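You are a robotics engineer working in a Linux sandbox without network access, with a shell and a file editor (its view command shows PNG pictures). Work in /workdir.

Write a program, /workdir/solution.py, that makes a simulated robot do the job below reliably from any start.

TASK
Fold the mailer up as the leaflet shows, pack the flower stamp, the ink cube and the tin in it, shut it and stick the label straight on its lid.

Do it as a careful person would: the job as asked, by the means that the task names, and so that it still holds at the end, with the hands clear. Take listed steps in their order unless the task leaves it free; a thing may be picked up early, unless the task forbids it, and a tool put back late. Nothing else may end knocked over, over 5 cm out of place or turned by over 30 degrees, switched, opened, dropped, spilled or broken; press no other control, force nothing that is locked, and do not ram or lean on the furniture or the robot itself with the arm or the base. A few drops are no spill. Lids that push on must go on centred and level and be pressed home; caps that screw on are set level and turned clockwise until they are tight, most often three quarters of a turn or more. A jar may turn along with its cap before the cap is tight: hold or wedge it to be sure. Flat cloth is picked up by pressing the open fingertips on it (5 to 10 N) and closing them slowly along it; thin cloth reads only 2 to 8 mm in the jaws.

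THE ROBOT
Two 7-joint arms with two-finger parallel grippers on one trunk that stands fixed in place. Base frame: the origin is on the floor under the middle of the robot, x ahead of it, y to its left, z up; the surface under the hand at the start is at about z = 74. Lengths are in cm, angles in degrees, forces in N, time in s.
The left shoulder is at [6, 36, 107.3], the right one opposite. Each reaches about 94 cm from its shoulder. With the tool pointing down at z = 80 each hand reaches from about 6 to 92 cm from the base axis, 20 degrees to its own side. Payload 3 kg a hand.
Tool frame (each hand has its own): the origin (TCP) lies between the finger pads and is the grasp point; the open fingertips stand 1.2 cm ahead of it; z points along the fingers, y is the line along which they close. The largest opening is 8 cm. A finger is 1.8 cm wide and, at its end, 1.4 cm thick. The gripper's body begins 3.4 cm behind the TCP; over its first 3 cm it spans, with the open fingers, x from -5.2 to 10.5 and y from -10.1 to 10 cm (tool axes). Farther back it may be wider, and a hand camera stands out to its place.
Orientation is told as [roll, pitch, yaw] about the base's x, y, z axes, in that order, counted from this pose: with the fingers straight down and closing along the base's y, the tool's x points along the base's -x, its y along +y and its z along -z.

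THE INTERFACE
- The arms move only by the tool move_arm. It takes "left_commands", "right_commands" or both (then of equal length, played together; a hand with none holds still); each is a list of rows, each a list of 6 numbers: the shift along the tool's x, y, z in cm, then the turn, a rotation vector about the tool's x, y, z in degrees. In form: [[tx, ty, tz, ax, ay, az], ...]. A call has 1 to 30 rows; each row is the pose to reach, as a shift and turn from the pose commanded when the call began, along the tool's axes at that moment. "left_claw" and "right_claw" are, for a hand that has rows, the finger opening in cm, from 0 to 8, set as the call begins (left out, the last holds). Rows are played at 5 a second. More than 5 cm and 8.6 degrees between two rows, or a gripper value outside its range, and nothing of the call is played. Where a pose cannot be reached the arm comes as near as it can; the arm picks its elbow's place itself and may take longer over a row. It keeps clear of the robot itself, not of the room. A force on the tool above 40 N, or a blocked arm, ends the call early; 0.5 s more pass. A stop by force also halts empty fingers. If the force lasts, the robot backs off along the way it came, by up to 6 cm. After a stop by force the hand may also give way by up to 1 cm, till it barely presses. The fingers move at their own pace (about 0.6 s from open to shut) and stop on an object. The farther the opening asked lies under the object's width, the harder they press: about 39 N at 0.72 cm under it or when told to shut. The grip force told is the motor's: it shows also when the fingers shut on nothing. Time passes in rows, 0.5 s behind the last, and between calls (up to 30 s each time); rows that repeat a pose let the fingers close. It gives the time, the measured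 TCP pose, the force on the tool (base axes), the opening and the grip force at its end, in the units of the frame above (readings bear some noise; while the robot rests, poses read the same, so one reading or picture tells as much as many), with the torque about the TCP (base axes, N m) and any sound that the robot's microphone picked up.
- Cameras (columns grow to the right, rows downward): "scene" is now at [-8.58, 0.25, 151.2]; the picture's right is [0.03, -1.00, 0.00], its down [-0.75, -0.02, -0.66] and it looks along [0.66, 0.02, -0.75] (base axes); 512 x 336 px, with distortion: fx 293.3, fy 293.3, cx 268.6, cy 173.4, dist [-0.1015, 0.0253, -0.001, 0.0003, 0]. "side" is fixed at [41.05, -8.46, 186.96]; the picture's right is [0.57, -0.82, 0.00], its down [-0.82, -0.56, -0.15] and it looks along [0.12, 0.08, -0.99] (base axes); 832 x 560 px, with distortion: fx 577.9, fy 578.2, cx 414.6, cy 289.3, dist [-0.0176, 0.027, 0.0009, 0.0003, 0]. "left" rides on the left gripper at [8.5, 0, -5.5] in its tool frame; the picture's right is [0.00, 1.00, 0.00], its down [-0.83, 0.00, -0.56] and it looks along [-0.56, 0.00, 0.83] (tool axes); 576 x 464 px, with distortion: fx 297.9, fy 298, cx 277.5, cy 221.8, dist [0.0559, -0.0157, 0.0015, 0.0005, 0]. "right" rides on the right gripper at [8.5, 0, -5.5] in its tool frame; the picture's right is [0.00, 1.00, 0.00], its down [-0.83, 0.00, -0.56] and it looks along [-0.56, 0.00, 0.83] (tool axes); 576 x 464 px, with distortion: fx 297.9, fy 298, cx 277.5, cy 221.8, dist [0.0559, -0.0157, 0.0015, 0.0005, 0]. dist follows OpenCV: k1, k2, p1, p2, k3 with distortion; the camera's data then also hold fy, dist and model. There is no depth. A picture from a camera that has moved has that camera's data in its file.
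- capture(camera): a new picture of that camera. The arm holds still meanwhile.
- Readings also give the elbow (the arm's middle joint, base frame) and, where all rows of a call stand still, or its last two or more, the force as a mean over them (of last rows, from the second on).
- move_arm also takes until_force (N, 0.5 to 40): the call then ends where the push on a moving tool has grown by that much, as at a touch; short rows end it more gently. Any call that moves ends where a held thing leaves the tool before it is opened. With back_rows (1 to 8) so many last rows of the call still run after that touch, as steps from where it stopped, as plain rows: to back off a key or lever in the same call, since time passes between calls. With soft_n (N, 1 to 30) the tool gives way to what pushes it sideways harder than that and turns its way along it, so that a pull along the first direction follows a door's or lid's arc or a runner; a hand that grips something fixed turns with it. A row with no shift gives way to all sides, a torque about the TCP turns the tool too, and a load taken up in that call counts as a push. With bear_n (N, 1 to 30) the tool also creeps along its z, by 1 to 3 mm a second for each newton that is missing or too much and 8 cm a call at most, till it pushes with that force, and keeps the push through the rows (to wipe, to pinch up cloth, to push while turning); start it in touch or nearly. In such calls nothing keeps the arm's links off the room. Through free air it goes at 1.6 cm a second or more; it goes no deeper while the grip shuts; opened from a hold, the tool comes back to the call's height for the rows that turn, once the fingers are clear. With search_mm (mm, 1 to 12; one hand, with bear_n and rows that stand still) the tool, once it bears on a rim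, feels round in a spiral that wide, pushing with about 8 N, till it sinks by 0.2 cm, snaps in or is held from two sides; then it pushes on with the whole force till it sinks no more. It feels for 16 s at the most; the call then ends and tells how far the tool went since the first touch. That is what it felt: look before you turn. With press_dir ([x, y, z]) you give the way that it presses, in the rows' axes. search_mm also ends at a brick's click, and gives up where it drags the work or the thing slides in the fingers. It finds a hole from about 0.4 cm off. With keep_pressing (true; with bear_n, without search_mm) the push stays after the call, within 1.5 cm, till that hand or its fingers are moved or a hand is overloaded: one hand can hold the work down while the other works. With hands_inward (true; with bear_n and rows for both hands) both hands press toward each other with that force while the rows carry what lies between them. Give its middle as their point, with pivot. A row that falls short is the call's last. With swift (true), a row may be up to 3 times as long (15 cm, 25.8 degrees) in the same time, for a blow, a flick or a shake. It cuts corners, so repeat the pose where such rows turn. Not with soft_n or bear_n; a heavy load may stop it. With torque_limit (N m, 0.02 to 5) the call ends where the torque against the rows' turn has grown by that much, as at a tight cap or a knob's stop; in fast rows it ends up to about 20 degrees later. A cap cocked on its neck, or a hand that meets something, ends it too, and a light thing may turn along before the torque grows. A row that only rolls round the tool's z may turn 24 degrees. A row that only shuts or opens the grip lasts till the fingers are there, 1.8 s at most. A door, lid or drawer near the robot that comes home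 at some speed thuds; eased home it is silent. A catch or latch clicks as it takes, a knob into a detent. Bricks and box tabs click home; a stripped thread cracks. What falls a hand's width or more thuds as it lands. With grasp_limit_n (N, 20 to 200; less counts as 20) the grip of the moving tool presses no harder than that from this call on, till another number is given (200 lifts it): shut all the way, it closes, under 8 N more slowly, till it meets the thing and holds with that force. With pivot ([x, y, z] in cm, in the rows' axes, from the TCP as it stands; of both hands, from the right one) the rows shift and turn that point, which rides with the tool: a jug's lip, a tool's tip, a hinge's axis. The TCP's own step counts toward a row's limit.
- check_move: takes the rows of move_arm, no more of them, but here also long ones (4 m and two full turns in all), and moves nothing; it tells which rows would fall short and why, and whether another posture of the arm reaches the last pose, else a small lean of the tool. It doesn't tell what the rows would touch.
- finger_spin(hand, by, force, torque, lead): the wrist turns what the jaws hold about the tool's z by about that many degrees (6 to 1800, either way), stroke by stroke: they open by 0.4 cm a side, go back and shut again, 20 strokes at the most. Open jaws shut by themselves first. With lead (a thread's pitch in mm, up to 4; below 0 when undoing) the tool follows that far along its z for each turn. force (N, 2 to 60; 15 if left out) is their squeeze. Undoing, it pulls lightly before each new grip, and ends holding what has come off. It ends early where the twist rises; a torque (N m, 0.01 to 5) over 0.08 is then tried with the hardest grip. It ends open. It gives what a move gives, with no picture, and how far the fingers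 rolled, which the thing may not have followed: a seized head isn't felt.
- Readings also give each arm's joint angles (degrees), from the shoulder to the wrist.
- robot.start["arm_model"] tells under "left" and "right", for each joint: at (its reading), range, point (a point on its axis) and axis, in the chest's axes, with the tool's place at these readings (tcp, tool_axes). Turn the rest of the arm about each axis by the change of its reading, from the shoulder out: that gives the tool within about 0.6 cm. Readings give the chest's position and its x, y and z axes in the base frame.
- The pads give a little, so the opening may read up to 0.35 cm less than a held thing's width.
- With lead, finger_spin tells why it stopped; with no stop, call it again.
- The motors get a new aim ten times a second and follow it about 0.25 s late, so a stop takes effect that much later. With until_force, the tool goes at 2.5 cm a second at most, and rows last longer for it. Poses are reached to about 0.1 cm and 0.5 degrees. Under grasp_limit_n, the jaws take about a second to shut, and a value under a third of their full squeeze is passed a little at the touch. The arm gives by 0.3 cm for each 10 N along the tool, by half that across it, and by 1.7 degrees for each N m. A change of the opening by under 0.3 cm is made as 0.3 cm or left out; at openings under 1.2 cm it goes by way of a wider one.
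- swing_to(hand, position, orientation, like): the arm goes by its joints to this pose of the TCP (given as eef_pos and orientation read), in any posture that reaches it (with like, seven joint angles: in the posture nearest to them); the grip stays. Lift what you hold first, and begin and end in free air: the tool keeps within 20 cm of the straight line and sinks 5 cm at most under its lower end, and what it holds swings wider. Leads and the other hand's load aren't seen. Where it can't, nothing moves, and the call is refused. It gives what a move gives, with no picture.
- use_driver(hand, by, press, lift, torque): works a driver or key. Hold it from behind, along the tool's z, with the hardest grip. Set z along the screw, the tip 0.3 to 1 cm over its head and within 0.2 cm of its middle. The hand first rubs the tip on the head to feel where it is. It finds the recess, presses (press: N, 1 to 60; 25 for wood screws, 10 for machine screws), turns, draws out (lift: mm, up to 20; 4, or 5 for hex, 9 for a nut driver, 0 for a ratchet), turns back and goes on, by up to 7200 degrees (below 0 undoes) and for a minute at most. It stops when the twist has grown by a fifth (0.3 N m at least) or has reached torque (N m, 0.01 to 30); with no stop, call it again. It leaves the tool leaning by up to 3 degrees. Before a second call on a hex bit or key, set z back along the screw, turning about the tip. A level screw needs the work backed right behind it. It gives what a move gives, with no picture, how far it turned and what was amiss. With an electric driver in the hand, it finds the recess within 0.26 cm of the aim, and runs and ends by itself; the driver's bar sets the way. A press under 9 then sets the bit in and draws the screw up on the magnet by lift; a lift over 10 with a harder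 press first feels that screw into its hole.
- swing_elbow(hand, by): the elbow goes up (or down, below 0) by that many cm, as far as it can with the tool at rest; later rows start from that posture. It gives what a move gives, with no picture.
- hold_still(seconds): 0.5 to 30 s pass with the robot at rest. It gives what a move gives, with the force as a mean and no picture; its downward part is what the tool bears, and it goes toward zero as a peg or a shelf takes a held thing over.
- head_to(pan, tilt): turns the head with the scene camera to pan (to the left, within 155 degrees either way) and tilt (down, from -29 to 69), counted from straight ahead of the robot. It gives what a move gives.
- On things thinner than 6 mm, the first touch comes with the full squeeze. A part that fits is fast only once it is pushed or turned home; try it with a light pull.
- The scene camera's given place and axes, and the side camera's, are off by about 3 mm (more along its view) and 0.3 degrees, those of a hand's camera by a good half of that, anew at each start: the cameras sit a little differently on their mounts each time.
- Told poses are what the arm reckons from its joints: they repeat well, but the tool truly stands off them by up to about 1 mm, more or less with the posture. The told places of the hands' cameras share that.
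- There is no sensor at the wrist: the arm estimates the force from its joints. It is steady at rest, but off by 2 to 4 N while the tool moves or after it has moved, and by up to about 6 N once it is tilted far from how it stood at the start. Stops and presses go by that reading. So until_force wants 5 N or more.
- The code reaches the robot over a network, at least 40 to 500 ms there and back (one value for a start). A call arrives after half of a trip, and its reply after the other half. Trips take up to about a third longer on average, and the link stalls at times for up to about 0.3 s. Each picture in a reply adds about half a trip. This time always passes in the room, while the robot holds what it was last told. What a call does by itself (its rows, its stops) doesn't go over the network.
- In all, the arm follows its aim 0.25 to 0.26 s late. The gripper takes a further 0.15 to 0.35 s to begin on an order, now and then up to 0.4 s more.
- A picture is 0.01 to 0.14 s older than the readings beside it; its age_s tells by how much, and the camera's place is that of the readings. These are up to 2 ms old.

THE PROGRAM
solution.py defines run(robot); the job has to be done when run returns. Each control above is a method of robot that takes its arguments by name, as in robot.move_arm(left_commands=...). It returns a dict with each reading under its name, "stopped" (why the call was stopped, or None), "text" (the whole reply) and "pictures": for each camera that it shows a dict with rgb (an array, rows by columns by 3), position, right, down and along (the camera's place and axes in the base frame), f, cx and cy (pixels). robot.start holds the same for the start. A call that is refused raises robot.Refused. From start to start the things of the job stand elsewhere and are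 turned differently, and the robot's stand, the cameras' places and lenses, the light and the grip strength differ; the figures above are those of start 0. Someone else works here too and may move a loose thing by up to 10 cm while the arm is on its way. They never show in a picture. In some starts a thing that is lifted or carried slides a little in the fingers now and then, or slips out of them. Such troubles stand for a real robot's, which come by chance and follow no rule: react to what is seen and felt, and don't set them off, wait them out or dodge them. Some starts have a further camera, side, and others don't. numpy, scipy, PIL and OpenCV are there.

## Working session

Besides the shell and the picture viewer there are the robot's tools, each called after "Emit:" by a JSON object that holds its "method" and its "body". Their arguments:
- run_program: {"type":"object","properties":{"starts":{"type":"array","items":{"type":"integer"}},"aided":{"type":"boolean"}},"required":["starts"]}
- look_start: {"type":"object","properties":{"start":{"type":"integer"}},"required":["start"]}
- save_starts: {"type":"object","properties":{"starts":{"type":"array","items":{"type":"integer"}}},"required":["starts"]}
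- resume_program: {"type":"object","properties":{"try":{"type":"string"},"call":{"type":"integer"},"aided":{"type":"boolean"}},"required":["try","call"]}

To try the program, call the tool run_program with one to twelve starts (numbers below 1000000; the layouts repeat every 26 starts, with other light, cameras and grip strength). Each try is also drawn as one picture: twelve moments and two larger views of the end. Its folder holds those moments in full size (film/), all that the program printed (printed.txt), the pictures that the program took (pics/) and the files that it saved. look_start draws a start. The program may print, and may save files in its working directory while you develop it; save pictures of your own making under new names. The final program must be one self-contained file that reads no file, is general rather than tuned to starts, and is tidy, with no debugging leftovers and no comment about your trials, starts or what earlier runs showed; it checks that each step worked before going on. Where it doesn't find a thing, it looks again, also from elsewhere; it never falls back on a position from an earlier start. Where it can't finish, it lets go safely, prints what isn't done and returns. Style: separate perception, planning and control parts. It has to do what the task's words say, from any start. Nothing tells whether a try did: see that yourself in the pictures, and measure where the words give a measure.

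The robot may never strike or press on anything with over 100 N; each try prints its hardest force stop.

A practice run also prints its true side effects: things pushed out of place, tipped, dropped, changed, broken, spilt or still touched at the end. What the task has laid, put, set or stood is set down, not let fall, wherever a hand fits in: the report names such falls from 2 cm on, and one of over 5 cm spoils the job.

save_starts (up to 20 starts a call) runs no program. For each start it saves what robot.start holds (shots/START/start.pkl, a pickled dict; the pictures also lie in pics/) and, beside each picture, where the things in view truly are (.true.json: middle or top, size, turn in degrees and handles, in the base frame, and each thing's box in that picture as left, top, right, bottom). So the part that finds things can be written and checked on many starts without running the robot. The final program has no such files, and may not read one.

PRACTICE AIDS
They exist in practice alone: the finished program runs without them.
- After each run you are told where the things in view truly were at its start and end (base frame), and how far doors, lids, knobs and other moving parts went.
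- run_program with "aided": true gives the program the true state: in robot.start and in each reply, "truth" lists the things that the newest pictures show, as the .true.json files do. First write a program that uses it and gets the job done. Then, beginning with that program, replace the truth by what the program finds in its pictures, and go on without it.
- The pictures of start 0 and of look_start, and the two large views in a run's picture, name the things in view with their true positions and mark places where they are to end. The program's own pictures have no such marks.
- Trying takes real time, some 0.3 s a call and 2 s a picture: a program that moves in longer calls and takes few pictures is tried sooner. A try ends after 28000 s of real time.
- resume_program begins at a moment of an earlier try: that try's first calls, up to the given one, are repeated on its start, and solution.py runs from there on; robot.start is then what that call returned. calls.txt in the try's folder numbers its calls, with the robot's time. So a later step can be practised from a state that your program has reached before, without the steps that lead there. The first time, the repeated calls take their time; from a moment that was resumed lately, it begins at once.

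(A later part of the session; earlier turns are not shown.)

```bash
cd /workdir; cat L2; for s in 149 135 131 140 144 153 151; do echo "#### $s"; W=175 ./L2 072 $s "== shut_lid" | head -24; done
```

```text
#!/bin/bash
# L2 run start [from-pattern]
sed -n "/${3:-==}/,\$p" runs/$1_start$2/log.txt | sed -E 's/ (Ro|Rt|Ri|Rfe|Rbe|Lfe|Lbe|Lo|Lt|Li|F|B)=(89|90|91)//g' | cut -c1-${W:-200}
#### 149
== shut_lid call 401
980 wall held: (44.5,8.2,0.1 -100 0) lid=9 Rt=97 Ri=83 Rw=99 | r p=[ 8.36 -3.82  7.82] F=[-0.1  0.9 19.4] w=0.0 q=[ -39   65   65  139 -133   27   63]
980 to lid: (44.5,8.2,0.1 -100 0) lid=9 Rt=97 Ri=83 Rw=99 | l p=[-17.59   0.77  28.01] F=[-0.5  1.9 -0.6] w=7.98 H=19 q=[  6 -15   7 143   3  51 -79]
   swung 985.7 l None [-101   59  102  144  -61   71  -57] [-101   58  102  144  -61   71  -58]
991 lid 27: (44.5,8.2,0.1 -100 0) lid=26 Lw=99 Rt=97 Ri=83 Rw=99 | l p=[-3.24 -0.44 21.71] F=[1.9 4.1 0.2] w=0.0 H=21 q=[-62  46  97 139 -54  62 -29]
993 on edge: (44.5,8.2,0.1 -100 0) lid=24 tuck=2 Lw=99 Rt=97 Ri=83 Rw=99 | l p=[-3.23 -1.2  23.1 ] F=[-0.4  2.5  0.5] w=0.0 H=19 q=[-68  45 103 144 -60  58 -24]
997 creased: tk[ 1.  16.7] tip[ 0.31 16.6 ] (44.5,8.2,0.1 -100 0) lid=14 tuck=95 Lw=99 Rt=97 Ri=83 Rw=99 | l p=[-3.24 -1.54 17.37] F=[0.5 0.4 3.8] w=0.0 H=22 q=[-64  39  93 14
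1001 lid 46: tk[-2.96 11.9 ] tip[-3.39 11.15] (44.5,8.2,0.1 -101 0) lid=48 tuck=111 Lt=96 Lw=99 Rt=97 Ri=83 Rw=99 | l p=[-3.2  -4.75 12.51] F=[ 0.7 -0.9  4.2] w=0.0 H=21 q=[-5
1002 lower: tk[-3.47 10.8 ] tip[-3.83  9.94] (44.5,8.2,0.1 -101 0) lid=56 tuck=109 Lw=99 Rt=97 Ri=83 Rw=101 | l p=[-3.2  -5.31 11.19] F=[ 0.3 -2.7  3.6] w=0.0 H=22 q=[-54  44 
1004 lower: tk[-3.96 10.  ] tip[-4.24  9.16] (44.6,8.2,0.1 -101 0) lid=61 tuck=107 Lw=99 Rt=97 Ri=83 Rw=103 | l p=[-3.18 -5.66 10.36] F=[-2.3 -6.   6.3] w=0.0 H=22 q=[-53  43 
1005 lower: tk[-4.08  9.7 ] tip[-4.62  8.21] (44.6,8.2,0.1 -101 0) lid=63 tuck=105 Lw=99 Rt=97 Ri=83 Rw=104 | l p=[-3.22 -6.03  9.41] F=[-1.1 -3.4  3.2] w=0.0 H=22 q=[-52  43 
1006 lower: tk[-4.59  9.  ] tip[-5.22  7.16] (44.6,8.2,0.1 -101 0) tuck=101 Lw=99 Rt=97 Ri=82 Rw=106 | l p=[-3.2  -6.64  8.36] F=[ 1.4 -3.4  5.4] w=0.0 H=19 q=[-50  43  74 149
1012 on lid: tk[-5.48  6.7 ] tip[0.92 8.97] (45.2,7.8,0.1 -105 0) lid=74 tuck=101 Rt=97 Ri=82 Rw=99 | r p=[ 6.32 -0.31 10.03] F=[ 1.2 -1.3  1.4] w=0.0 q=[-30  51  60 133 -85  
1016 lid 86: tk[-5.67  4.2 ] tip[0.61 7.32] (45.2,7.8,0.1 -105 0) lid=86 tuck=93 Rt=97 Ri=82 Rw=99 | r p=[ 6.33 -0.62  8.38] F=[ 0.6  0.  -0.1] w=0.0 q=[-28  52  58 132 -90  1
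1023 lid pressed: tk[-5.67  3.1 ] tip[0.59 6.56] (45.2,7.8,0.1 -105 0) lid=91 tuck=88 Rt=97 Ri=82 Rw=99 | r p=[ 6.31 -0.65  7.61] F=[ 3.7 -0.8 12.4] w=0.0 q=[-26  52  56 132 -
1026 shut: (45.2,7.8,0.1 -105 0) Lt=96 Rt=97 Ri=82 Rw=99 | r p=[27.92  8.43 22.02] F=[ 0.4 -0.   0.5] w=0.0 q=[-78  46  99 141 -53  61 -22]
   mismatch [0.031, 0.031, 0.03, 0.033]
   look 53 err [0.06 0.09] 0.3/91 lid=89/91 tuck=90/88
== stick_label call 430
   swung 1042.0 r None [  4 -13   0 153   0  40 -59] [  4 -13   0 152   0  40 -59]
   see 54 label (array([-0.15, -0.05]), np.float64(0.0)) 
   grasp (np.float64(0.6124083891474181), 'left', 0)
   swung 1051.3 l None [  0 -11   0 150   0  41 -90] [  0 -11   0 150   0  41 -90]
   refused                       ^^^^^^^^^^^^^^^^^^^^^^^^^^^^^^^^^^^^^^
#### 135
== shut_lid call 329
842 wall held: (46.4,-0.5,0.1 -90 0) Lt=87 Rt=95 Ri=86 Rw=98 | r p=[ 8.33 -3.66  7.82] F=[ 2.4  1.2 19.7] w=0.0 q=[ -60   72   63  143 -113   22   15]
842 to lid: (46.4,-0.5,0.1 -90 0) Lt=87 Rt=95 Ri=86 Rw=98 | l p=[-17.58   4.45  27.92] F=[0.3 2.1 0.7] w=8.02 H=20 q=[ 16  -6   6 134   1  52 -68]
   swung 847.5 l None [-88  58 101 143 -62  71 -35] [-88  59 101 143 -62  71 -35]
853 lid 27: (46.3,-0.5,0.1 -90 0) lid=25 tuck=4 Lw=99 Rt=96 Ri=85 Rw=98 | l p=[-3.25 -0.39 21.62] F=[ 0.1  2.7 -0.7] w=0.0 H=21 q=[-41  49  88 126 -56  66 -11]
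855 on edge: (46.3,-0.5,0.1 -90 0) lid=24 tuck=4 Lw=99 Rt=96 Ri=85 Rw=98 | l p=[-3.18 -1.23 23.  ] F=[0.2 1.1 1.1] w=0.0 H=21 q=[-45  45  92 131 -60  62  -7]
859 creased: tk[ 0.8 16.6] tip[ 0.27 16.47] (46.3,-0.5,0.1 -90 0) lid=14 tuck=96 Lw=99 Rt=96 Ri=85 Rw=98 | l p=[-3.19 -1.54 17.25] F=[-0.3 -0.1  2.4] w=0.0 H=21 q=[-40  42  83
864 lid 46: tk[-3.1 11.7] tip[-3.43 11.05] (46.3,-0.5,0.1 -90 0) lid=50 tuck=110 Lt=87 Lw=99 Rt=96 Ri=85 Rw=99 | l p=[-3.19 -4.8  12.42] F=[-0.9 -2.4  4.5] w=0.0 H=20 q=[-35  
865 lower: tk[-3.6 10.6] tip[-3.9   9.95] (46.3,-0.5,0.1 -90 0) lid=58 tuck=108 Lw=99 Rt=96 Ri=85 Rw=102 | l p=[-3.18 -5.39 11.21] F=[ 0.5 -4.7  4.9] w=0.0 H=20 q=[-34  52  75
866 lower: tk[-4.1  9.8] tip[-4.33  9.14] (46.4,-0.5,0.1 -90 0) lid=62 tuck=106 Lw=99 Rt=96 Ri=85 Rw=104 | l p=[-3.16 -5.77 10.34] F=[-0.  -4.   5.1] w=0.0 H=20 q=[-34  51  74
868 lower: tk[-4.2  9.7] tip[-4.7   8.24] (46.4,-0.5,0.1 -90 0) lid=62 tuck=105 Lw=99 Rt=96 Ri=84 Rw=104 | l p=[-3.22 -6.14  9.44] F=[-0.  -4.5  5.2] w=0.0 H=20 q=[-33  51  73
869 lower: tk[-4.7  9. ] tip[-5.31  7.12] (46.4,-0.5,0.1 -90 0) tuck=100 Lw=99 Rt=97 Ri=84 Rw=106 | l p=[-3.19 -6.75  8.32] F=[-0.3 -3.7  5.5] w=0.0 H=21 q=[-32  52  71 136 -7
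876 on lid: tk[-5.41  6.6 ] tip[0.88 8.96] (47.0,-0.9,0.1 -94 0) lid=74 tuck=101 Rt=97 Ri=84 Rw=98 | r p=[ 6.33 -0.41 10.02] F=[1.6 1.1 1.5] w=0.0 q=[-53  66  70 138 -78  32 -
880 lid 86: tk[-5.61  4.1 ] tip[0.57 7.23] (47.0,-0.9,0.1 -94 0) lid=86 tuck=93 Rt=96 Ri=84 Rw=98 | r p=[ 6.3  -0.72  8.3 ] F=[0.9 0.7 1.4] w=0.0 q=[-51  66  67 138 -80  30 -1
887 lid pressed: tk[-5.61  3.1 ] tip[0.58 6.56] (47.0,-0.9,0.1 -94 0) lid=92 tuck=88 Rt=96 Ri=84 Rw=98 | r p=[ 6.29 -0.71  7.62] F=[ 0.7 -1.3 11.5] w=0.0 q=[-50  66  66 137 -8
891 shut: (47.0,-0.9,0.1 -94 0) Lt=87 Rt=96 Ri=84 Rw=98 | r p=[29.03  1.21 22.05] F=[-0.1  1.2 -0.2] w=0.0 q=[-90  56 102 144 -60  69 -39]
   mismatch [0.041, 0.056, 0.04, 0.044]
   look 40 err [0.06 0.08] -0.3/91 lid=92/92 tuck=90/88
== stick_label call 358
   swung 909.9 r None [-10  10   0 122   0  46 -73] [-11  10   0 122   0  46 -73]
   see 41 label (array([-0., -0.]), np.float64(0.0)) 
   grasp (np.float64(0.32954142096203665), 'right', 0)
   swung 917.0 r None [ 20  22 -20 138 140  28 -60] [-21  -1  -2 144  95  35 -40]
917 swung:lab[47.2 16.3  7.5]/0/28 None  | r p=[49.92 11.48 22.25] F=[0.2 1.7 0.1] w=2.58 q=[-21  -1  -2 144  95  35 -40]
#### 131
== shut_lid call 328
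812 wall held: (46.7,11.6,0.1 -90 0) Rt=85 Ri=94 Rw=97 | r p=[ 8.34 -3.76  7.88] F=[ 1.5  1.9 20.4] w=0.0 q=[ -36   71   63  130 -115   22   31]
812 to lid: (46.7,11.6,0.1 -90 0) Rt=85 Ri=94 Rw=97 | l p=[-17.47   4.81  27.95] F=[-0.3 -1.2 -0.5] w=8.0 H=20 q=[  7 -12   1 140   0  51 -81]
   swung 818.9 l None [-105   59  102  144  -61   71  -50] [-105   58  102  144  -61   70  -50]
824 lid 27: (46.7,11.6,0.1 -90 0) lid=26 tuck=4 Lw=98 Rt=85 Ri=94 Rw=97 | l p=[-3.28 -0.37 21.63] F=[ 0.8  2.  -1.3] w=0.0 H=20 q=[-67  45  97 139 -53  61 -22]
826 on edge: (46.7,11.6,0.1 -90 0) lid=24 tuck=3 Lw=98 Rt=85 Ri=94 Rw=96 | l p=[-3.27 -1.2  23.01] F=[ 2.2 -0.9  0.5] w=0.0 H=21 q=[-73  43 104 144 -59  58 -17]
830 creased: tk[ 0.8 16.6] tip[ 0.12 16.48] (46.7,11.6,0.1 -90 0) lid=14 tuck=96 Lw=98 Rt=85 Ri=94 Rw=96 | l p=[-3.28 -1.49 17.25] F=[-0.6  0.6  1.5] w=0.0 H=20 q=[-68  37  93
834 lid 46: tk[-2.8 12.3] tip[-3.42 11.01] (46.7,11.6,0.1 -90 0) lid=43 tuck=114 Lw=98 Rt=85 Ri=94 Rw=96 | l p=[-3.32 -4.6  12.37] F=[ 1.8 -1.6  4.9] w=0.0 H=21 q=[-58  46  82
836 lower: tk[-3.1 11.7] tip[-3.94  9.81] (46.7,11.6,0.1 -90 0) lid=48 tuck=112 Lw=98 Rt=85 Ri=94 Rw=98 | l p=[-3.28 -5.24 11.06] F=[ 0.5 -0.2  4. ] w=0.0 H=20 q=[-58  43  80 
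837 lower: tk[-3.5 10.9] tip[-4.19  9.  ] (46.7,11.6,0.1 -90 0) lid=54 tuck=111 Lw=98 Rt=85 Ri=94 Rw=100 | l p=[-3.27 -5.53 10.2 ] F=[-0.8 -4.2  5.2] w=0.0 H=21 q=[-56  42  78
838 lower: tk[-4. 10.] tip[-4.62  8.09] (46.7,11.6,0.1 -90 0) lid=61 tuck=107 Lw=98 Rt=85 Ri=94 Rw=102 | l p=[-3.29 -5.96  9.29] F=[-0.2 -2.9  4. ] w=0.0 H=20 q=[-55  42  76 1
840 lower: tk[-4.6  8.7] tip[-5.29  6.87] (46.7,11.6,0.1 -90 0) tuck=100 Lw=98 Rt=85 Ri=94 Rw=105 | l p=[-3.31 -6.63  8.07] F=[-0.5 -3.5  3.5] w=0.0 H=20 q=[-53  42  73 149 -7
846 on lid: tk[-5.41  6.7 ] tip[1.   8.99] (47.4,11.2,0.1 -94 0) lid=74 tuck=100 Rt=85 Ri=94 Rw=97 | r p=[ 6.36 -0.3  10.05] F=[-0.2  1.1  1.9] w=0.0 q=[-31  67  68 125 -77  3
850 lid 86: tk[-5.61  4.3 ] tip[0.66 7.34] (47.4,11.2,0.1 -94 0) lid=86 tuck=94 Rt=85 Ri=94 Rw=97 | r p=[ 6.34 -0.64  8.4 ] F=[ 1.2 -0.   1.6] w=0.0 q=[-30  67  65 124 -79  30
857 lid pressed: tk[-5.61  3.1 ] tip[0.66 6.57] (47.4,11.2,0.1 -94 0) lid=92 tuck=88 Rt=85 Ri=94 Rw=97 | r p=[ 6.34 -0.64  7.62] F=[ 3.  -1.1 13.3] w=0.0 q=[-29  68  64 124 -8
861 shut: (47.4,11.2,0.1 -94 0) Rt=85 Ri=94 Rw=97 | r p=[29.03  0.37 21.97] F=[-0.6  1.8  0.4] w=0.0 q=[-69  53  97 138 -58  67 -27]
   mismatch [0.058, 0.082, 0.058, 0.065]
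   look 39 err [0.07 0.11] 0.3 B=95/91 lid=85/92 tuck=87/88
== stick_label call 357
   swung 879.1 r None [ 11  11   0 122   0  46 -52] [ 10  11   0 122   0  46 -52]
   see 40 label (array([ 0.1 , -0.25]), np.float64(0.0)) 
   grasp (np.float64(0.26083834022208274), 'left', 0)
   swung 888.1 l None [ -5 -11   0 149   0  41 -95] [ -6 -11   0 150   0  41 -95]
   swung 893.2 l None [ 60  55  -4  75 -65  35  15] [ 63  44  -6  78 -61  45  11]
#### 140
== shut_lid call 340
803 wall held: (47.1,0.9,0.1 -86 0) lid=3 Lt=87 Rt=96 Ri=84 Rw=97 | r p=[ 8.26 -3.77  7.83] F=[-1.2  1.9 19.2] w=0.0 q=[ -56   72   63  140 -108   21   11]
803 to lid: (47.1,0.9,0.1 -86 0) lid=3 Lt=87 Rt=96 Ri=84 Rw=97 | l p=[-17.76   5.09  28.  ] F=[ 0.8 -0.3  0.8] w=7.95 H=19 q=[ 16  -7   4 135   0  52 -69]
   swung 809.8 l None [-90  59 101 144 -62  71 -34] [-90  59 102 144 -62  71 -34]
815 lid 27: (47.0,1.0,0.1 -86 0) lid=25 tuck=4 Lw=99 Rt=96 Ri=84 Rw=97 | l p=[-3.35 -0.42 21.71] F=[-0.1  0.4  3.4] w=0.0 H=21 q=[-44  49  89 128 -56  66 -10]
817 on edge: (47.0,1.0,0.1 -86 0) lid=23 tuck=3 Lw=99 Rt=96 Ri=84 Rw=97 | l p=[-3.31 -1.2  23.13] F=[ 0.6 -0.4  0.8] w=0.0 H=20 q=[-48  45  93 132 -61  63  -5]
821 creased: tk[ 1.1 16.7] tip[ 0.42 16.62] (47.0,1.0,0.1 -86 0) lid=12 tuck=96 Lt=87 Lw=99 Rt=96 Ri=84 Rw=97 | l p=[-3.33 -1.54 17.39] F=[-1.1 -1.3  3. ] w=0.0 H=22 q=[-43  4
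825 lid 46: tk[-2.71 12.2 ] tip[-3.19 11.18] (47.0,1.0,0.1 -86 0) lid=46 tuck=112 Lt=87 Lw=99 Rt=96 Ri=84 Rw=98 | l p=[-3.31 -4.71 12.55] F=[ 1.  -3.7  5.1] w=0.0 H=21 q=[-38 
826 lower: tk[-3.41 11.1 ] tip[-3.84  9.93] (47.1,1.0,0.1 -87 0) lid=54 tuck=111 Lt=87 Lw=99 Rt=96 Ri=84 Rw=102 | l p=[-3.28 -5.32 11.18] F=[ 0.8 -3.5  5.7] w=0.0 H=21 q=[-37 
828 lower: tk[-3.81 10.3 ] tip[-4.19  9.13] (47.1,0.9,0.1 -87 0) lid=59 tuck=109 Lt=87 Lw=99 Rt=96 Ri=84 Rw=104 | l p=[-3.28 -5.72 10.33] F=[ 0.3 -5.4  6. ] w=0.0 H=21 q=[-36 
829 lower: tk[-4.1  9.9] tip[-4.59  8.28] (47.1,0.9,0.1 -87 0) lid=62 tuck=106 Lt=87 Lw=99 Rt=96 Ri=84 Rw=105 | l p=[-3.28 -6.12  9.48] F=[ 1.5 -4.3  5.7] w=0.0 H=21 q=[-35  5
830 lower: tk[-4.5  9.2] tip[-5.15  7.31] (47.1,0.9,0.1 -87 0) lid=65 tuck=102 Lw=99 Rt=97 Ri=83 Rw=107 | l p=[-3.28 -6.68  8.51] F=[ 2.4 -4.7  9.7] w=0.0 H=21 q=[-34  51  71 
836 on lid: tk[-5.4  6.6] tip[0.92 8.96] (47.8,0.7,0.1 -91 0) lid=74 tuck=101 Lw=99 Rt=97 Ri=83 Rw=98 | r p=[ 6.37 -0.35 10.02] F=[-0.2  1.6  2.7] w=0.0 q=[-50  68  70 135 -76
840 lid 86: tk[-5.7  4.2] tip[0.57 7.34] (47.9,0.7,0.1 -91 0) lid=86 tuck=94 Rt=97 Ri=83 Rw=98 | r p=[ 6.36 -0.59  8.4 ] F=[ 0.2 -0.4  2. ] w=0.0 q=[-49  68  68 134 -78  33 -2
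847 lid pressed: tk[-5.7  3.1] tip[0.57 6.6 ] (47.9,0.7,0.1 -91 0) lid=92 tuck=88 Lw=99 Rt=97 Ri=83 Rw=98 | r p=[ 6.35 -0.6   7.65] F=[ 1.5 -0.5 11.7] w=0.0 q=[-48  69  67 134
850 shut: (47.9,0.6,0.1 -91 0) Lt=87 Li=92 Rt=97 Ri=83 Rw=98 | r p=[29.03 -0.99 22.1 ] F=[-1.1  0.4  0. ] w=0.0 q=[-88  56 101 143 -60  69 -39]
   mismatch [0.04, 0.04, 0.04, 0.134]
   look 38 err [-0.12  0.08] 0.1/91 lid=90/92 tuck=90/88
== stick_label call 369
   swung 866.5 r None [ 11  21   0 107   0  51 -52] [ 10  21   0 107   0  51 -52]
   see 39 label (array([-0. ,  0.1]), np.float64(-0.0)) 
   grasp (np.float64(0.12354057932169463), 'left', 0)
   swung 875.4 l None [  8 -11   0 149   0  41 -81] [  8 -11   0 149   0  41 -81]
   swung 879.8 l None [ 60  55  -4  75 -65  35  15] [ 43  42   3  83 -79  20   1]
#### 144
== shut_lid call 332
786 wall held: (45.6,4.4,0.1 -91 0) lid=3 Lt=88 Rt=96 Ri=84 Rw=98 | r p=[ 8.29 -3.85  7.84] F=[ 0.2  2.1 20.4] w=0.0 q=[ -49   70   63  139 -118   22   28]
786 to lid: (45.6,4.4,0.1 -91 0) lid=3 Lt=88 Rt=96 Ri=84 Rw=98 | l p=[-17.71   4.18  28.  ] F=[1.5 1.3 0.5] w=8.0 H=20 q=[ 14 -11   3 139   0  52 -72]
   swung 792.0 l None [-95  59 102 144 -61  71 -42] [-96  58 102 144 -61  71 -42]
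797 lid 27: (45.6,4.4,0.1 -91 0) lid=25 tuck=4 Lw=99 Rt=96 Ri=84 Rw=98 | l p=[-3.3  -0.4  21.75] F=[2.1 2.5 0.7] w=0.0 H=20 q=[-53  46  93 134 -54  62 -16]
799 on edge: (45.6,4.4,0.1 -91 0) lid=22 tuck=3 Lw=99 Rt=96 Ri=84 Rw=98 | l p=[-3.28 -1.21 23.17] F=[ 0.6 -0.8 -0.8] w=0.0 H=20 q=[-58  42  99 139 -59  59 -11]
803 creased: tk[ 1.3 16.8] tip[ 0.27 16.6 ] (45.6,4.4,0.1 -91 0) lid=12 tuck=96 Lw=99 Rt=96 Ri=84 Rw=98 | l p=[-3.31 -1.47 17.36] F=[-0.9 -0.2  2.2] w=0.0 H=20 q=[-53  36  88 
807 lid 46: tk[-2.8 12.3] tip[-3.32 11.11] (45.6,4.4,0.1 -91 0) lid=44 tuck=114 Lt=87 Lw=99 Rt=96 Ri=84 Rw=98 | l p=[-3.3  -4.63 12.47] F=[-0.3 -1.4  4.2] w=0.0 H=20 q=[-45  4
808 lower: tk[-2.9 11.9] tip[-3.68  9.95] (45.6,4.4,0.1 -91 0) lid=48 tuck=113 Lt=87 Lw=99 Rt=96 Ri=84 Rw=99 | l p=[-3.25 -5.11 11.19] F=[0.4 1.  3.1] w=0.0 H=21 q=[-44  46  7
810 lower: tk[-3.4 11. ] tip[-4.06  9.09] (45.6,4.4,0.1 -91 0) lid=53 tuck=112 Lw=99 Rt=96 Ri=84 Rw=102 | l p=[-3.28 -5.53 10.28] F=[ 1.1 -1.2  4.3] w=0.0 H=20 q=[-43  45  75 
811 lower: tk[-3.9 10.1] tip[-4.5   8.21] (45.6,4.4,0.1 -91 0) lid=60 tuck=108 Lt=87 Lw=99 Rt=96 Ri=84 Rw=104 | l p=[-3.27 -5.98  9.4 ] F=[ 0.9 -3.   5. ] w=0.0 H=20 q=[-41  4
812 lower: tk[-4.5  9.1] tip[-5.09  7.23] (45.6,4.4,0.1 -91 0) tuck=102 Lw=99 Rt=97 Ri=83 Rw=106 | l p=[-3.27 -6.57  8.41] F=[ 0.4 -5.5 10.8] w=0.0 H=21 q=[-40  45  72 143 -71
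818 on lid: tk[-5.52  6.6 ] tip[0.81 8.94] (46.4,4.0,0.1 -95 0) lid=74 tuck=101 Rt=97 Ri=83 Rw=98 | r p=[ 6.33 -0.38 10.  ] F=[ 1.  -0.5  2.3] w=0.0 q=[-43  63  68 135 -78  28
822 lid 86: tk[-5.72  4.2 ] tip[0.52 7.31] (46.4,4.0,0.1 -95 0) lid=86 tuck=94 Rt=97 Ri=83 Rw=98 | r p=[ 6.36 -0.67  8.37] F=[0.2 0.6 0.7] w=0.0 q=[-42  64  65 134 -81  27  -7
828 lid pressed: tk[-5.72  3.1 ] tip[0.54 6.58] (46.4,4.0,0.1 -95 0) lid=92 tuck=88 Rt=97 Ri=83 Rw=98 | r p=[ 6.31 -0.65  7.64] F=[ 1.5  0.1 11.6] w=0.0 q=[-41  64  64 133 -83
832 shut: (46.4,4.0,0.1 -95 0) Lt=87 Li=92 Rt=97 Ri=83 Rw=98 | r p=[29.02  2.2  22.03] F=[-1.3  0.3  0.4] w=0.0 q=[-83  53 101 142 -58  67 -33]
   mismatch [0.062, 0.07, 0.216, 0.063]
   look 39 err [-0.07  0.07] 0.3 B=93/91 lid=91/92 tuck=87/88
== stick_label call 361
   swung 850.1 r None [  2  -3   0 141   0  41 -60] [  0  -3   3 141   0  41 -60]
   see 40 label (array([ 0.05, -0.15]), np.float64(0.5)) 
   grasp (np.float64(0.10161901029504097), 'left', 0)
   swung 858.6 l None [  4 -11   0 150   0  41 -86] [  3 -11   0 150   0  41 -85]
   swung 863.3 l None [ 60  55  -4  75 -65  35  15] [ 59  43   6  80 -74  38   8]
#### 153
#### 151
== shut_lid call 355
784 wall held: (47.0,8.4,0.1 -93 0) lid=5 Lt=96 Rt=87 Ri=93 Rw=97 | r p=[ 8.31 -3.84  7.85] F=[-0.1  3.  21.1] w=0.0 q=[ -41   70   64  134 -121   23   39]
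784 to lid: (47.0,8.4,0.1 -93 0) lid=5 Lt=96 Rt=87 Ri=93 Rw=97 | l p=[-17.98   2.6   28.04] F=[1.  0.9 1.7] w=7.97 H=21 q=[  8 -11   4 139   0  51 -78]
   swung 790.8 l None [-101   59  102  144  -61   71  -50] [-101   59  102  144  -62   71  -51]
795 lid 27: (47.0,8.4,0.1 -93 0) lid=25 tuck=3 Lw=97 Rt=88 Ri=92 Rw=97 | l p=[-3.25 -0.3  21.66] F=[ 2.4 -0.1  1.4] w=0.0 H=21 q=[-59  47  94 135 -55  64 -23]
797 on edge: (47.0,8.4,0.1 -93 0) lid=24 tuck=4 Lw=97 Rt=88 Ri=92 Rw=97 | l p=[-3.24 -1.15 23.04] F=[0.2 1.  1.5] w=0.0 H=21 q=[-65  45  99 140 -61  59 -18]
801 creased: (47.0,8.4,0.1 -93 0) lid=38 tuck=2 Lw=97 Rt=88 Ri=92 Rw=97 | l p=[-3.22 -1.38 17.33] F=[-0.   0.3  2.8] w=0.0 H=21 q=[-60  40  89 145 -76  47  -7]
805 lid 46: (46.4,8.8,0.1 -89 0) lid=64 tuck=-13 Lt=96 Lw=97 Rw=112 | l p=[-3.3  -4.54 12.39] F=[ 2.4 -0.5  1.8] w=0.0 H=21 q=[-52  50  80 139 -59  57 -20]
806 lower: (46.4,8.8,0.1 -89 0) lid=71 tuck=-13 Lt=96 Lw=97 Rw=123 | l p=[-3.22 -5.07 11.07] F=[-0.   1.9  2.6] w=0.0 H=22 q=[-51  48  78 142 -65  52 -15]
807 lower: (46.4,8.8,0.1 -89 0) lid=74 tuck=-12 Lt=96 Lw=97 Rw=129 | l p=[-3.24 -5.31 10.5 ] F=[ 0.5  1.9 10.5] w=0.0 H=21 q=[-51  47  77 143 -68  49 -13]
808 lower: (46.4,8.8,0.1 -89 0) lid=75 tuck=-6 Lt=96 Lw=97 Rt=93 Ri=87 Rw=137 | l p=[-3.21 -5.4  10.25] F=[-0.9  8.6 25.8] w=0.0 H=20 q=[-51  46  77 143 -68  49 -13]
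   >> 809.3 c370 ['stopped in row 3 (left hand):  49 N ; ']
   >> 812.2 c372 ['stopped in row 5 (left hand):  51 N ; ']
   >> 815.1 c374 ['stopped in row 5 (left hand):  51 N ; ']
   TROUBLE ['persist', 'attempt', 'lower_lid', 'go', 'go', 'move', '<run_path>.Trouble: a move was cut short'] [[-50, 45, 75, 144, -69, 47, -12], [-42, 71, 64, 134, -126, 23, 
   mismatch [0.164, 0.075, 0.076, 0.084]
   look 40 err [0.06 0.07] -0.2/89 lid=40/38 tuck=-14/-13
   RETRY the lid does not stay shut
843 wall held: (44.8,9.3,0.1 -87 0) lid=38 tuck=-13 Rt=96 Ri=84 Rw=97 | r p=[ 8.36 -3.83  7.83] F=[-0.1  5.2 20.9] w=0.0 q=[ -39   67   62  134 -117   18   34]
847 before tuck: (44.8,9.3,0.1 -87 0) lid=38 tuck=-13 Lw=96 Rt=96 Ri=84 Rw=97 | l p=[-3.29 -6.75 20.24] F=[0.7 1.1 1.9] w=0.0 H=20 q=[-66  43 100 145 -39  62 -21]
850 refolded: (44.8,9.3,0.1 -87 0) lid=76 tuck=-119 Lt=95 Lw=96 Rt=96 Ri=84 Rw=126 | l p=[-3.25 -4.59 12.58] F=[-0.  -2.2  5.3] w=0.0 H=22 q=[-54  39  81 145 -50  48 -18]
852 lower: (44.8,9.3,0.1 -87 0) lid=77 tuck=-130 Lt=95 Lw=96 Rt=96 Ri=84 Rw=130 | l p=[-3.22 -5.18 11.38] F=[1.9 0.9 5.4] w=0.0 H=21 q=[-53  35  79 148 -56  41 -13]
853 lower: (44.8,9.3,0.1 -87 0) lid=78 tuck=-140 Lw=96 Rt=97 Ri=83 Rw=132 | l p=[-3.2  -5.29 10.8 ] F=[-1.7  3.1 15.1] w=0.0 H=20 q=[-51  34  78 149 -60  39  -9]
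854 lower: (44.8,9.3,0.1 -87 0) lid=78 tuck=-140 Lw=96 Rt=97 Ri=83 Rw=136 | l p=[-3.18 -5.34 10.57] F=[-4.6  9.2 34.1] w=0.0 H=20 q=[-51  33  77 149 -61  38  -8]
```

```bash
cd /workdir; cat src/bb_see.py
```

```text
# ---------------------------------------------------------------------------
# Perception
# ---------------------------------------------------------------------------

TABLE = 74.0
BOARD_TOP = TABLE + 0.9
LABEL_HEIGHT = TABLE + 7.5
BOARD_SIZE, FEEDER_SIZE, LABEL_SIZE, STAMP_SIZE = (10.0, 25.0), (12.0, 11.8), (5.6, 8.0), (5.0, 3.2)
FEEDER_BEHIND = 4.25        # from the label's middle to the feeder's
Fit = namedtuple('Fit', 'box angles mismatch')
GOOD_FIT, POOR_FIT = 0.15, 0.25
PINK, BLUE, GREY = vec(17, 30), vec(-35, 42), vec(-12, 23)      # hues against the table's wood


def ramp(values, low, high):
    return np.clip((values - low) / (high - low), 0, 1)


class View:
    """A picture without lens distortion, in tones that don't depend on the light:
    redness, blueness and brightness, each in per cent over the table's wood."""

    def __init__(self, picture, correction=Pose()):
        left, _, right = np.linalg.svd(np.column_stack([picture['right'], picture['down'], picture['along']]))
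        self.pose = Pose(picture['position'], left @ right) @ correction
        self.lens = np.array([[picture['f'], 0, picture['cx']], [0, picture.get('fy', picture['f']), picture['cy']], [0, 0, 1.0]])
        rgb = cv2.undistort(np.float32(picture['rgb']), self.lens, np.float64(picture.get('dist', np.zeros(5))))
        self.rgb = rgb  #DEV
        red, green, blue = np.moveaxis(100 * np.log(cv2.GaussianBlur(rgb, (0, 0), 0.6) + 4), -1, 0)
        self.tones = np.dstack([red - green, blue - green, green])
        table = self.from_above(TABLE, (58, 0), (30, 70), 0.5)[0].reshape(-1, 3)
        wood = table[(table[:, 0] - table[:, 1] > 20) & (table[:, 0] + table[:, 1] < 5) & (table[:, 2] > 400)]
        if len(wood) < 50:
            raise Trouble('the table is not in view')
        self.tones -= np.median(wood, axis=0)

    def pixels(self, points, pose=None):
        local = (pose or self.pose).inverse() @ points
        return (local / np.maximum(local[..., 2:], 0.1) @ self.lens.T)[..., :2]

    def from_above(self, height, middle, reach, grain):
        """The tones on a level plane, rows along x and columns along y, and the cells' places."""
        xs, ys = (m + np.arange(-r, r, grain) for m, r in zip(middle, np.broadcast_to(reach, 2)))
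        places = np.dstack(np.meshgrid(xs, ys, indexing='ij'))
        pixels = np.float32(self.pixels(np.dstack([places, np.full(places.shape[:2], height)])))
        return cv2.remap(self.tones, pixels, None, cv2.INTER_LINEAR, borderValue=(0, 0, -300)), places


def hue_near(tones, hue, tolerance):
    return np.linalg.norm(tones[..., :2] - hue, axis=-1) < tolerance


def card_and_wood(tones):
    """How far each tone is card rather than wood, and whether it is one of the two at all."""
    share = tones[..., :2] @ PINK / (PINK @ PINK)
    astray = tones[..., :2] @ unit((-PINK[1], PINK[0]))
    shade = np.maximum(-tones[..., 2], 0)       # in the shade the card turns redder
    known = (astray < 11) & (astray > -18 - 0.1 * shade) & (shade < 160)
    return np.float32(ramp(share, 0.2, 0.8)), cv2.erode(np.float32(known), np.ones((3, 3)))


def largest_patch(mask):
    count, labels, stats, _ = cv2.connectedComponentsWithStats(np.uint8(mask))
    return labels == 1 + stats[1:, cv2.CC_STAT_AREA].argmax() if count > 1 else np.zeros_like(mask, bool)


def rectangle(size, middle=(0, 0)):
    return lambda x, y: (abs(x - middle[0]) < size[0] / 2) & (abs(y - middle[1]) < size[1] / 2)


def disc(radius):
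    return lambda x, y: np.hypot(x, y) < radius


def best_match(feature, places, inside, around, reach, yaws):
    """Where, and turned how, the feature stands out most within one shape against a larger one.
    Returns the contrast, the place and the yaw."""
    grain = places[1, 0, 0] - places[0, 0, 0]
    ticks = np.arange(-round(reach / grain), round(reach / grain) + 1) * grain
    cells = np.dstack(np.meshgrid(ticks, ticks, indexing='ij'))
    found = []
    for yaw in yaws:
        local = np.moveaxis(cells @ turn(Z, yaw)[:2, :2], -1, 0)
        core, rim = inside(*local), around(*local) & ~inside(*local)
        contrast = cv2.filter2D(np.float32(feature), -1, np.float32(core / core.sum() - rim / rim.sum()),
                                borderType=cv2.BORDER_REPLICATE)
        found.append((contrast.max(), places[np.unravel_index(contrast.argmax(), contrast.shape)], yaw))
    return max(found, key=lambda match: match[0])


def find_table_span(scene):
    """The x of the table's front edge, and that of the leaflet's foot."""
    tones, places = scene.from_above(TABLE, (62, 0), (47, 40), 0.5)
    xs, (card, known) = places[:, 0, 0], card_and_wood(tones)
    top = np.mean((known > 0) & (tones[..., 2] > -30 - 20 * card), axis=1)
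    edge = xs[np.argmax(cv2.blur(top, (1, 9)).ravel() > 0.55)]
    paper = cv2.erode(np.uint8(hue_near(tones, GREY, 10) & (tones[..., 2] > -15)), np.ones((3, 3)))
    wide = (paper.sum(axis=1) > 20) & (xs > edge + 42)
    return edge, xs[np.argmax(wide)] - 1.5 if wide.any() else xs[-1]


def find_board(scene):
    tones, places = scene.from_above(BOARD_TOP, (57, 25), (35, 45), 0.4)
    contrast, place, yaw = best_match(hue_near(tones, BLUE, 14), places, rectangle(BOARD_SIZE),
                                      rectangle(np.add(BOARD_SIZE, 4)), 17, range(0, 180, 4))
    return flat_pose(*place, BOARD_TOP, yaw) if contrast > 0.3 else None


def find_fed_label(scene):
    """The label on its dark feeder, its y pointing away from its free end."""
    tones, places = scene.from_above(LABEL_HEIGHT, (57, -35), 33, 0.3)
    contrast, place, yaw = best_match(np.clip(tones[..., 2], -60, 40), places, rectangle(LABEL_SIZE),
                                      rectangle((10, 10), (0, FEEDER_BEHIND)), 11, range(-150, -29, 4))
    return flat_pose(*place, LABEL_HEIGHT, yaw) if contrast > 50 else None


def find_label(view, near):
    """The label's exact pose, seen from close by."""
    tones, places = view.from_above(near.p[2], near.p[:2], 8, 0.05)
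    paper = cv2.morphologyEx(np.uint8(hue_near(tones, GREY, 13) & (tones[..., 2] > 0)), cv2.MORPH_CLOSE, np.ones((9, 9)))
    contrast, place, yaw = best_match(paper, places, rectangle(LABEL_SIZE), rectangle(np.add(LABEL_SIZE, 1)), 6,
                                      near.yaw + np.arange(-12, 12.1, 0.5))
    return flat_pose(*place, near.p[2], yaw) if contrast > 0.6 else None


def find_item(view, name, near, reach):
    """The pose of a thing's top, looked for round a point at the height of that top."""
    tones, places = view.from_above(near[2], near[:2], reach, 0.1)
    red, blue, bright = np.moveaxis(tones, -1, 0)
    if name == 'tin':
        white = hue_near(tones, GREY, 15) & (bright > -45)
        match = best_match(white, places, disc(1.7), disc(2.8), 3, [0])
    elif name == 'ink cube':
        purple = (blue > 54) & (blue > red + 35) & (red > -10) & (bright > -180)
        match = best_match(purple, places, rectangle((3.4, 3.4)), rectangle((4.4, 4.4)), 3.3, range(0, 90, 2))
    else:
        petals = (red > 33) & (blue > 0) & (blue < red + 20) & (bright > -180)
        match = best_match(petals, places, disc(1.1), disc(1.6), 2, [0])
    contrast, place, yaw = match
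    if contrast < 0.36:
        return None
    if name == 'flower stamp':
        yaw = max(range(0, 180, 2), key=lambda yaw: edge_strength(view, flat_pose(*place, near[2], yaw), STAMP_SIZE))
    return flat_pose(*place, near[2], yaw)


def edge_strength(view, pose, size):
    """How sharply the tones change across the outline of a level rectangle."""
    ticks, half = np.linspace(-0.8, 0.8, 12), np.divide(size, 2)
    rings = [[(sign * (half[0] + out), t * half[1], 0) for sign in (1, -1) for t in ticks]
             + [(t * half[0], sign * (half[1] + out), 0) for sign in (1, -1) for t in ticks] for out in (-0.2, 0.2)]
    inner, outer = cv2.remap(view.tones, np.float32(view.pixels(pose @ rings)), None, cv2.INTER_LINEAR)
    return np.sqrt(np.linalg.norm(inner - outer, axis=1)).mean()


def find_flat_blank(scene):
    """The pose of the flat blank."""
    tones, places = scene.from_above(TABLE, (58, 0), (36, 50), 0.5)
    card, known = card_and_wood(tones)
    outlines = [np.float32(outline) for _, _, _, outline in PANELS.values()]

    def blank(x, y):
        sheet = np.zeros((130, 130), np.uint8)
        for outline in outlines:
            cv2.fillPoly(sheet, [np.int32(outline * 2 + 65.5)], 1)
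        return cv2.remap(sheet, np.float32(x * 2 + 65), np.float32(y * 2 + 65), cv2.INTER_NEAREST) > 0

    contrast, place, yaw = best_match(card * known, places, blank, rectangle((48, 48), (0, 8.5)), 40, range(-180, 180, 5))
    return fit_mailer([scene], flat_pose(*place, TABLE, yaw), {}).box if contrast > 0.5 else None


class Outline:
    """Compares the card seen in a view with the outline that the mailer would have."""

    def __init__(self, view, box):
        self.view = view
        corners = view.pixels(box @ [(x, y, z) for x in (-26, 26) for y in (-17, 34) for z in (0, 22)])
        size = view.tones.shape[1::-1]
        self.first, last = (np.clip(bound, 0, size).astype(int) for bound in (corners.min(axis=0), corners.max(axis=0)))
        self.card, self.known = card_and_wood(view.tones[self.first[1]:last[1], self.first[0]:last[0]])
        self.pixel = np.linalg.norm(view.pose.p - box.p) / view.lens[0, 0]

    def drawn(self, outlines, camera=None):
        sheet = np.zeros(np.multiply(self.card.shape, 3), np.uint8)
        for outline in outlines:
            corners = (self.view.pixels(outline, camera) - self.first) * 3 + 1
            cv2.fillPoly(sheet, [np.int32(np.clip(corners, -9000, 9000) * 16)], 255, shift=4)
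        return np.float32(cv2.resize(sheet, self.card.shape[::-1], interpolation=cv2.INTER_AREA)) / 255

    def misfit(self, outlines, blur, camera=None):
        """Drawn less seen, smoothed over `blur` cm."""
        misfit = cv2.GaussianBlur((self.drawn(outlines, camera) - self.card) * self.known, (0, 0), max(blur / self.pixel, 0.8))
        return misfit * self.pixel

    def mismatch(self, outlines):
        """The share of the card, drawn or seen close by, that is not both."""
        drawn = self.drawn(outlines)
        near = self.known * (cv2.distanceTransform(np.uint8(drawn < 0.5), cv2.DIST_L2, 3) * self.pixel < 3)
        return np.sum(abs(drawn - self.card) * near) / max(np.sum(np.maximum(drawn, self.card) * near), 1)


def descend(misfit, nudges, spreads, blurs):
    """Least squares from coarse to fine. `spreads` tell how far each value is likely to be from zero."""
    values = np.zeros(len(nudges))
    for blur in blurs:
        for _ in range(5):
            now = misfit(values, blur)
            slopes = np.array([(misfit(values + nudge, blur) - misfit(values - nudge, blur)) / (2 * nudge.sum())
                               for nudge in np.diag(nudges)])
            weights = np.diag((0.3 / np.asarray(spreads)) ** 2)
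            change = -np.linalg.solve(slopes @ slopes.T + weights, slopes @ now + weights @ values)
            values += change
            if np.all(abs(change) < 0.15 * np.asarray(nudges)):
                break
    return values


def mailer_outlines(box, angles):
    return [box @ outline for outline in panel_outlines(angles).values()]


def fit_mailer(views, box, angles, free=(), blurs=(1.5, 0.6, 0.15)):
    """Refines the mailer's pose and the `free` ones of its folds by its outline. Also gives the mismatch that is left."""
    sights = [Outline(view, box) for view in views]

    def state(values):
        folds = {name: angles.get(name, 0) + value for name, value in zip(free, values[3:])}
        return box @ flat_pose(*values[:2], 0, values[2]), {**angles, **folds}

    def misfit(values, blur):
        outlines = mailer_outlines(*state(values))
        return np.concatenate([sight.misfit(outlines, blur).ravel() for sight in sights])

    box, angles = state(descend(misfit, [0.15, 0.15, 0.5] + [2.0] * len(free), [3, 3, 10] + [25] * len(free), blurs))
    return Fit(box, angles, max(sight.mismatch(mailer_outlines(box, angles)) for sight in sights))


def search_mailer(view, box, angles):
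    """The place round `box` at which the mailer's outline fits best, roughly."""
    sight, ticks = Outline(view, box), np.arange(-12, 12.1, 2)
    places = [box @ flat_pose(x, y, 0, yaw) for x in ticks for y in ticks for yaw in (-15, 0, 15)]
    return min(places, key=lambda place: np.sum(sight.misfit(mailer_outlines(place, angles), 0.8) ** 2))


def track_mailer(views, box, angles, free, guesses):
    """The best fit from any of the guesses at the folds, the first being the likeliest. It searches round `box` if none is good."""
    fits = [fit_mailer(views, box, {**angles, **guess}, free) for guess in guesses]
    if min(fit.mismatch for fit in fits) > GOOD_FIT:
        fits += [fit_mailer(views, search_mailer(views[0], box, fit.angles), fit.angles, free) for fit in fits]
    print('   mismatch', [round(float(fit.mismatch), 3) for fit in fits])  #DEV
    return min(fits, key=lambda fit: fit.mismatch + 0.004 * (fit is not fits[0]))


def fit_camera(view, box):
    """The correction of a camera's pose that makes it see the flat blank at `box`."""
    sight, outlines = Outline(view, box), mailer_outlines(box, {})

    def correction(values):
        return Pose(values[:3], Rotation.from_rotvec(values[3:], degrees=True).as_matrix())

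    def misfit(values, blur):
        return 3 * sight.misfit(outlines, blur, view.pose @ correction(values)).ravel()

    return correction(descend(misfit, [0.15, 0.15, 0.6, 0.1, 0.1, 0.5], [0.3, 0.3, 0.5, 0.3, 0.3, 0.3], (0.8, 0.15)))
```

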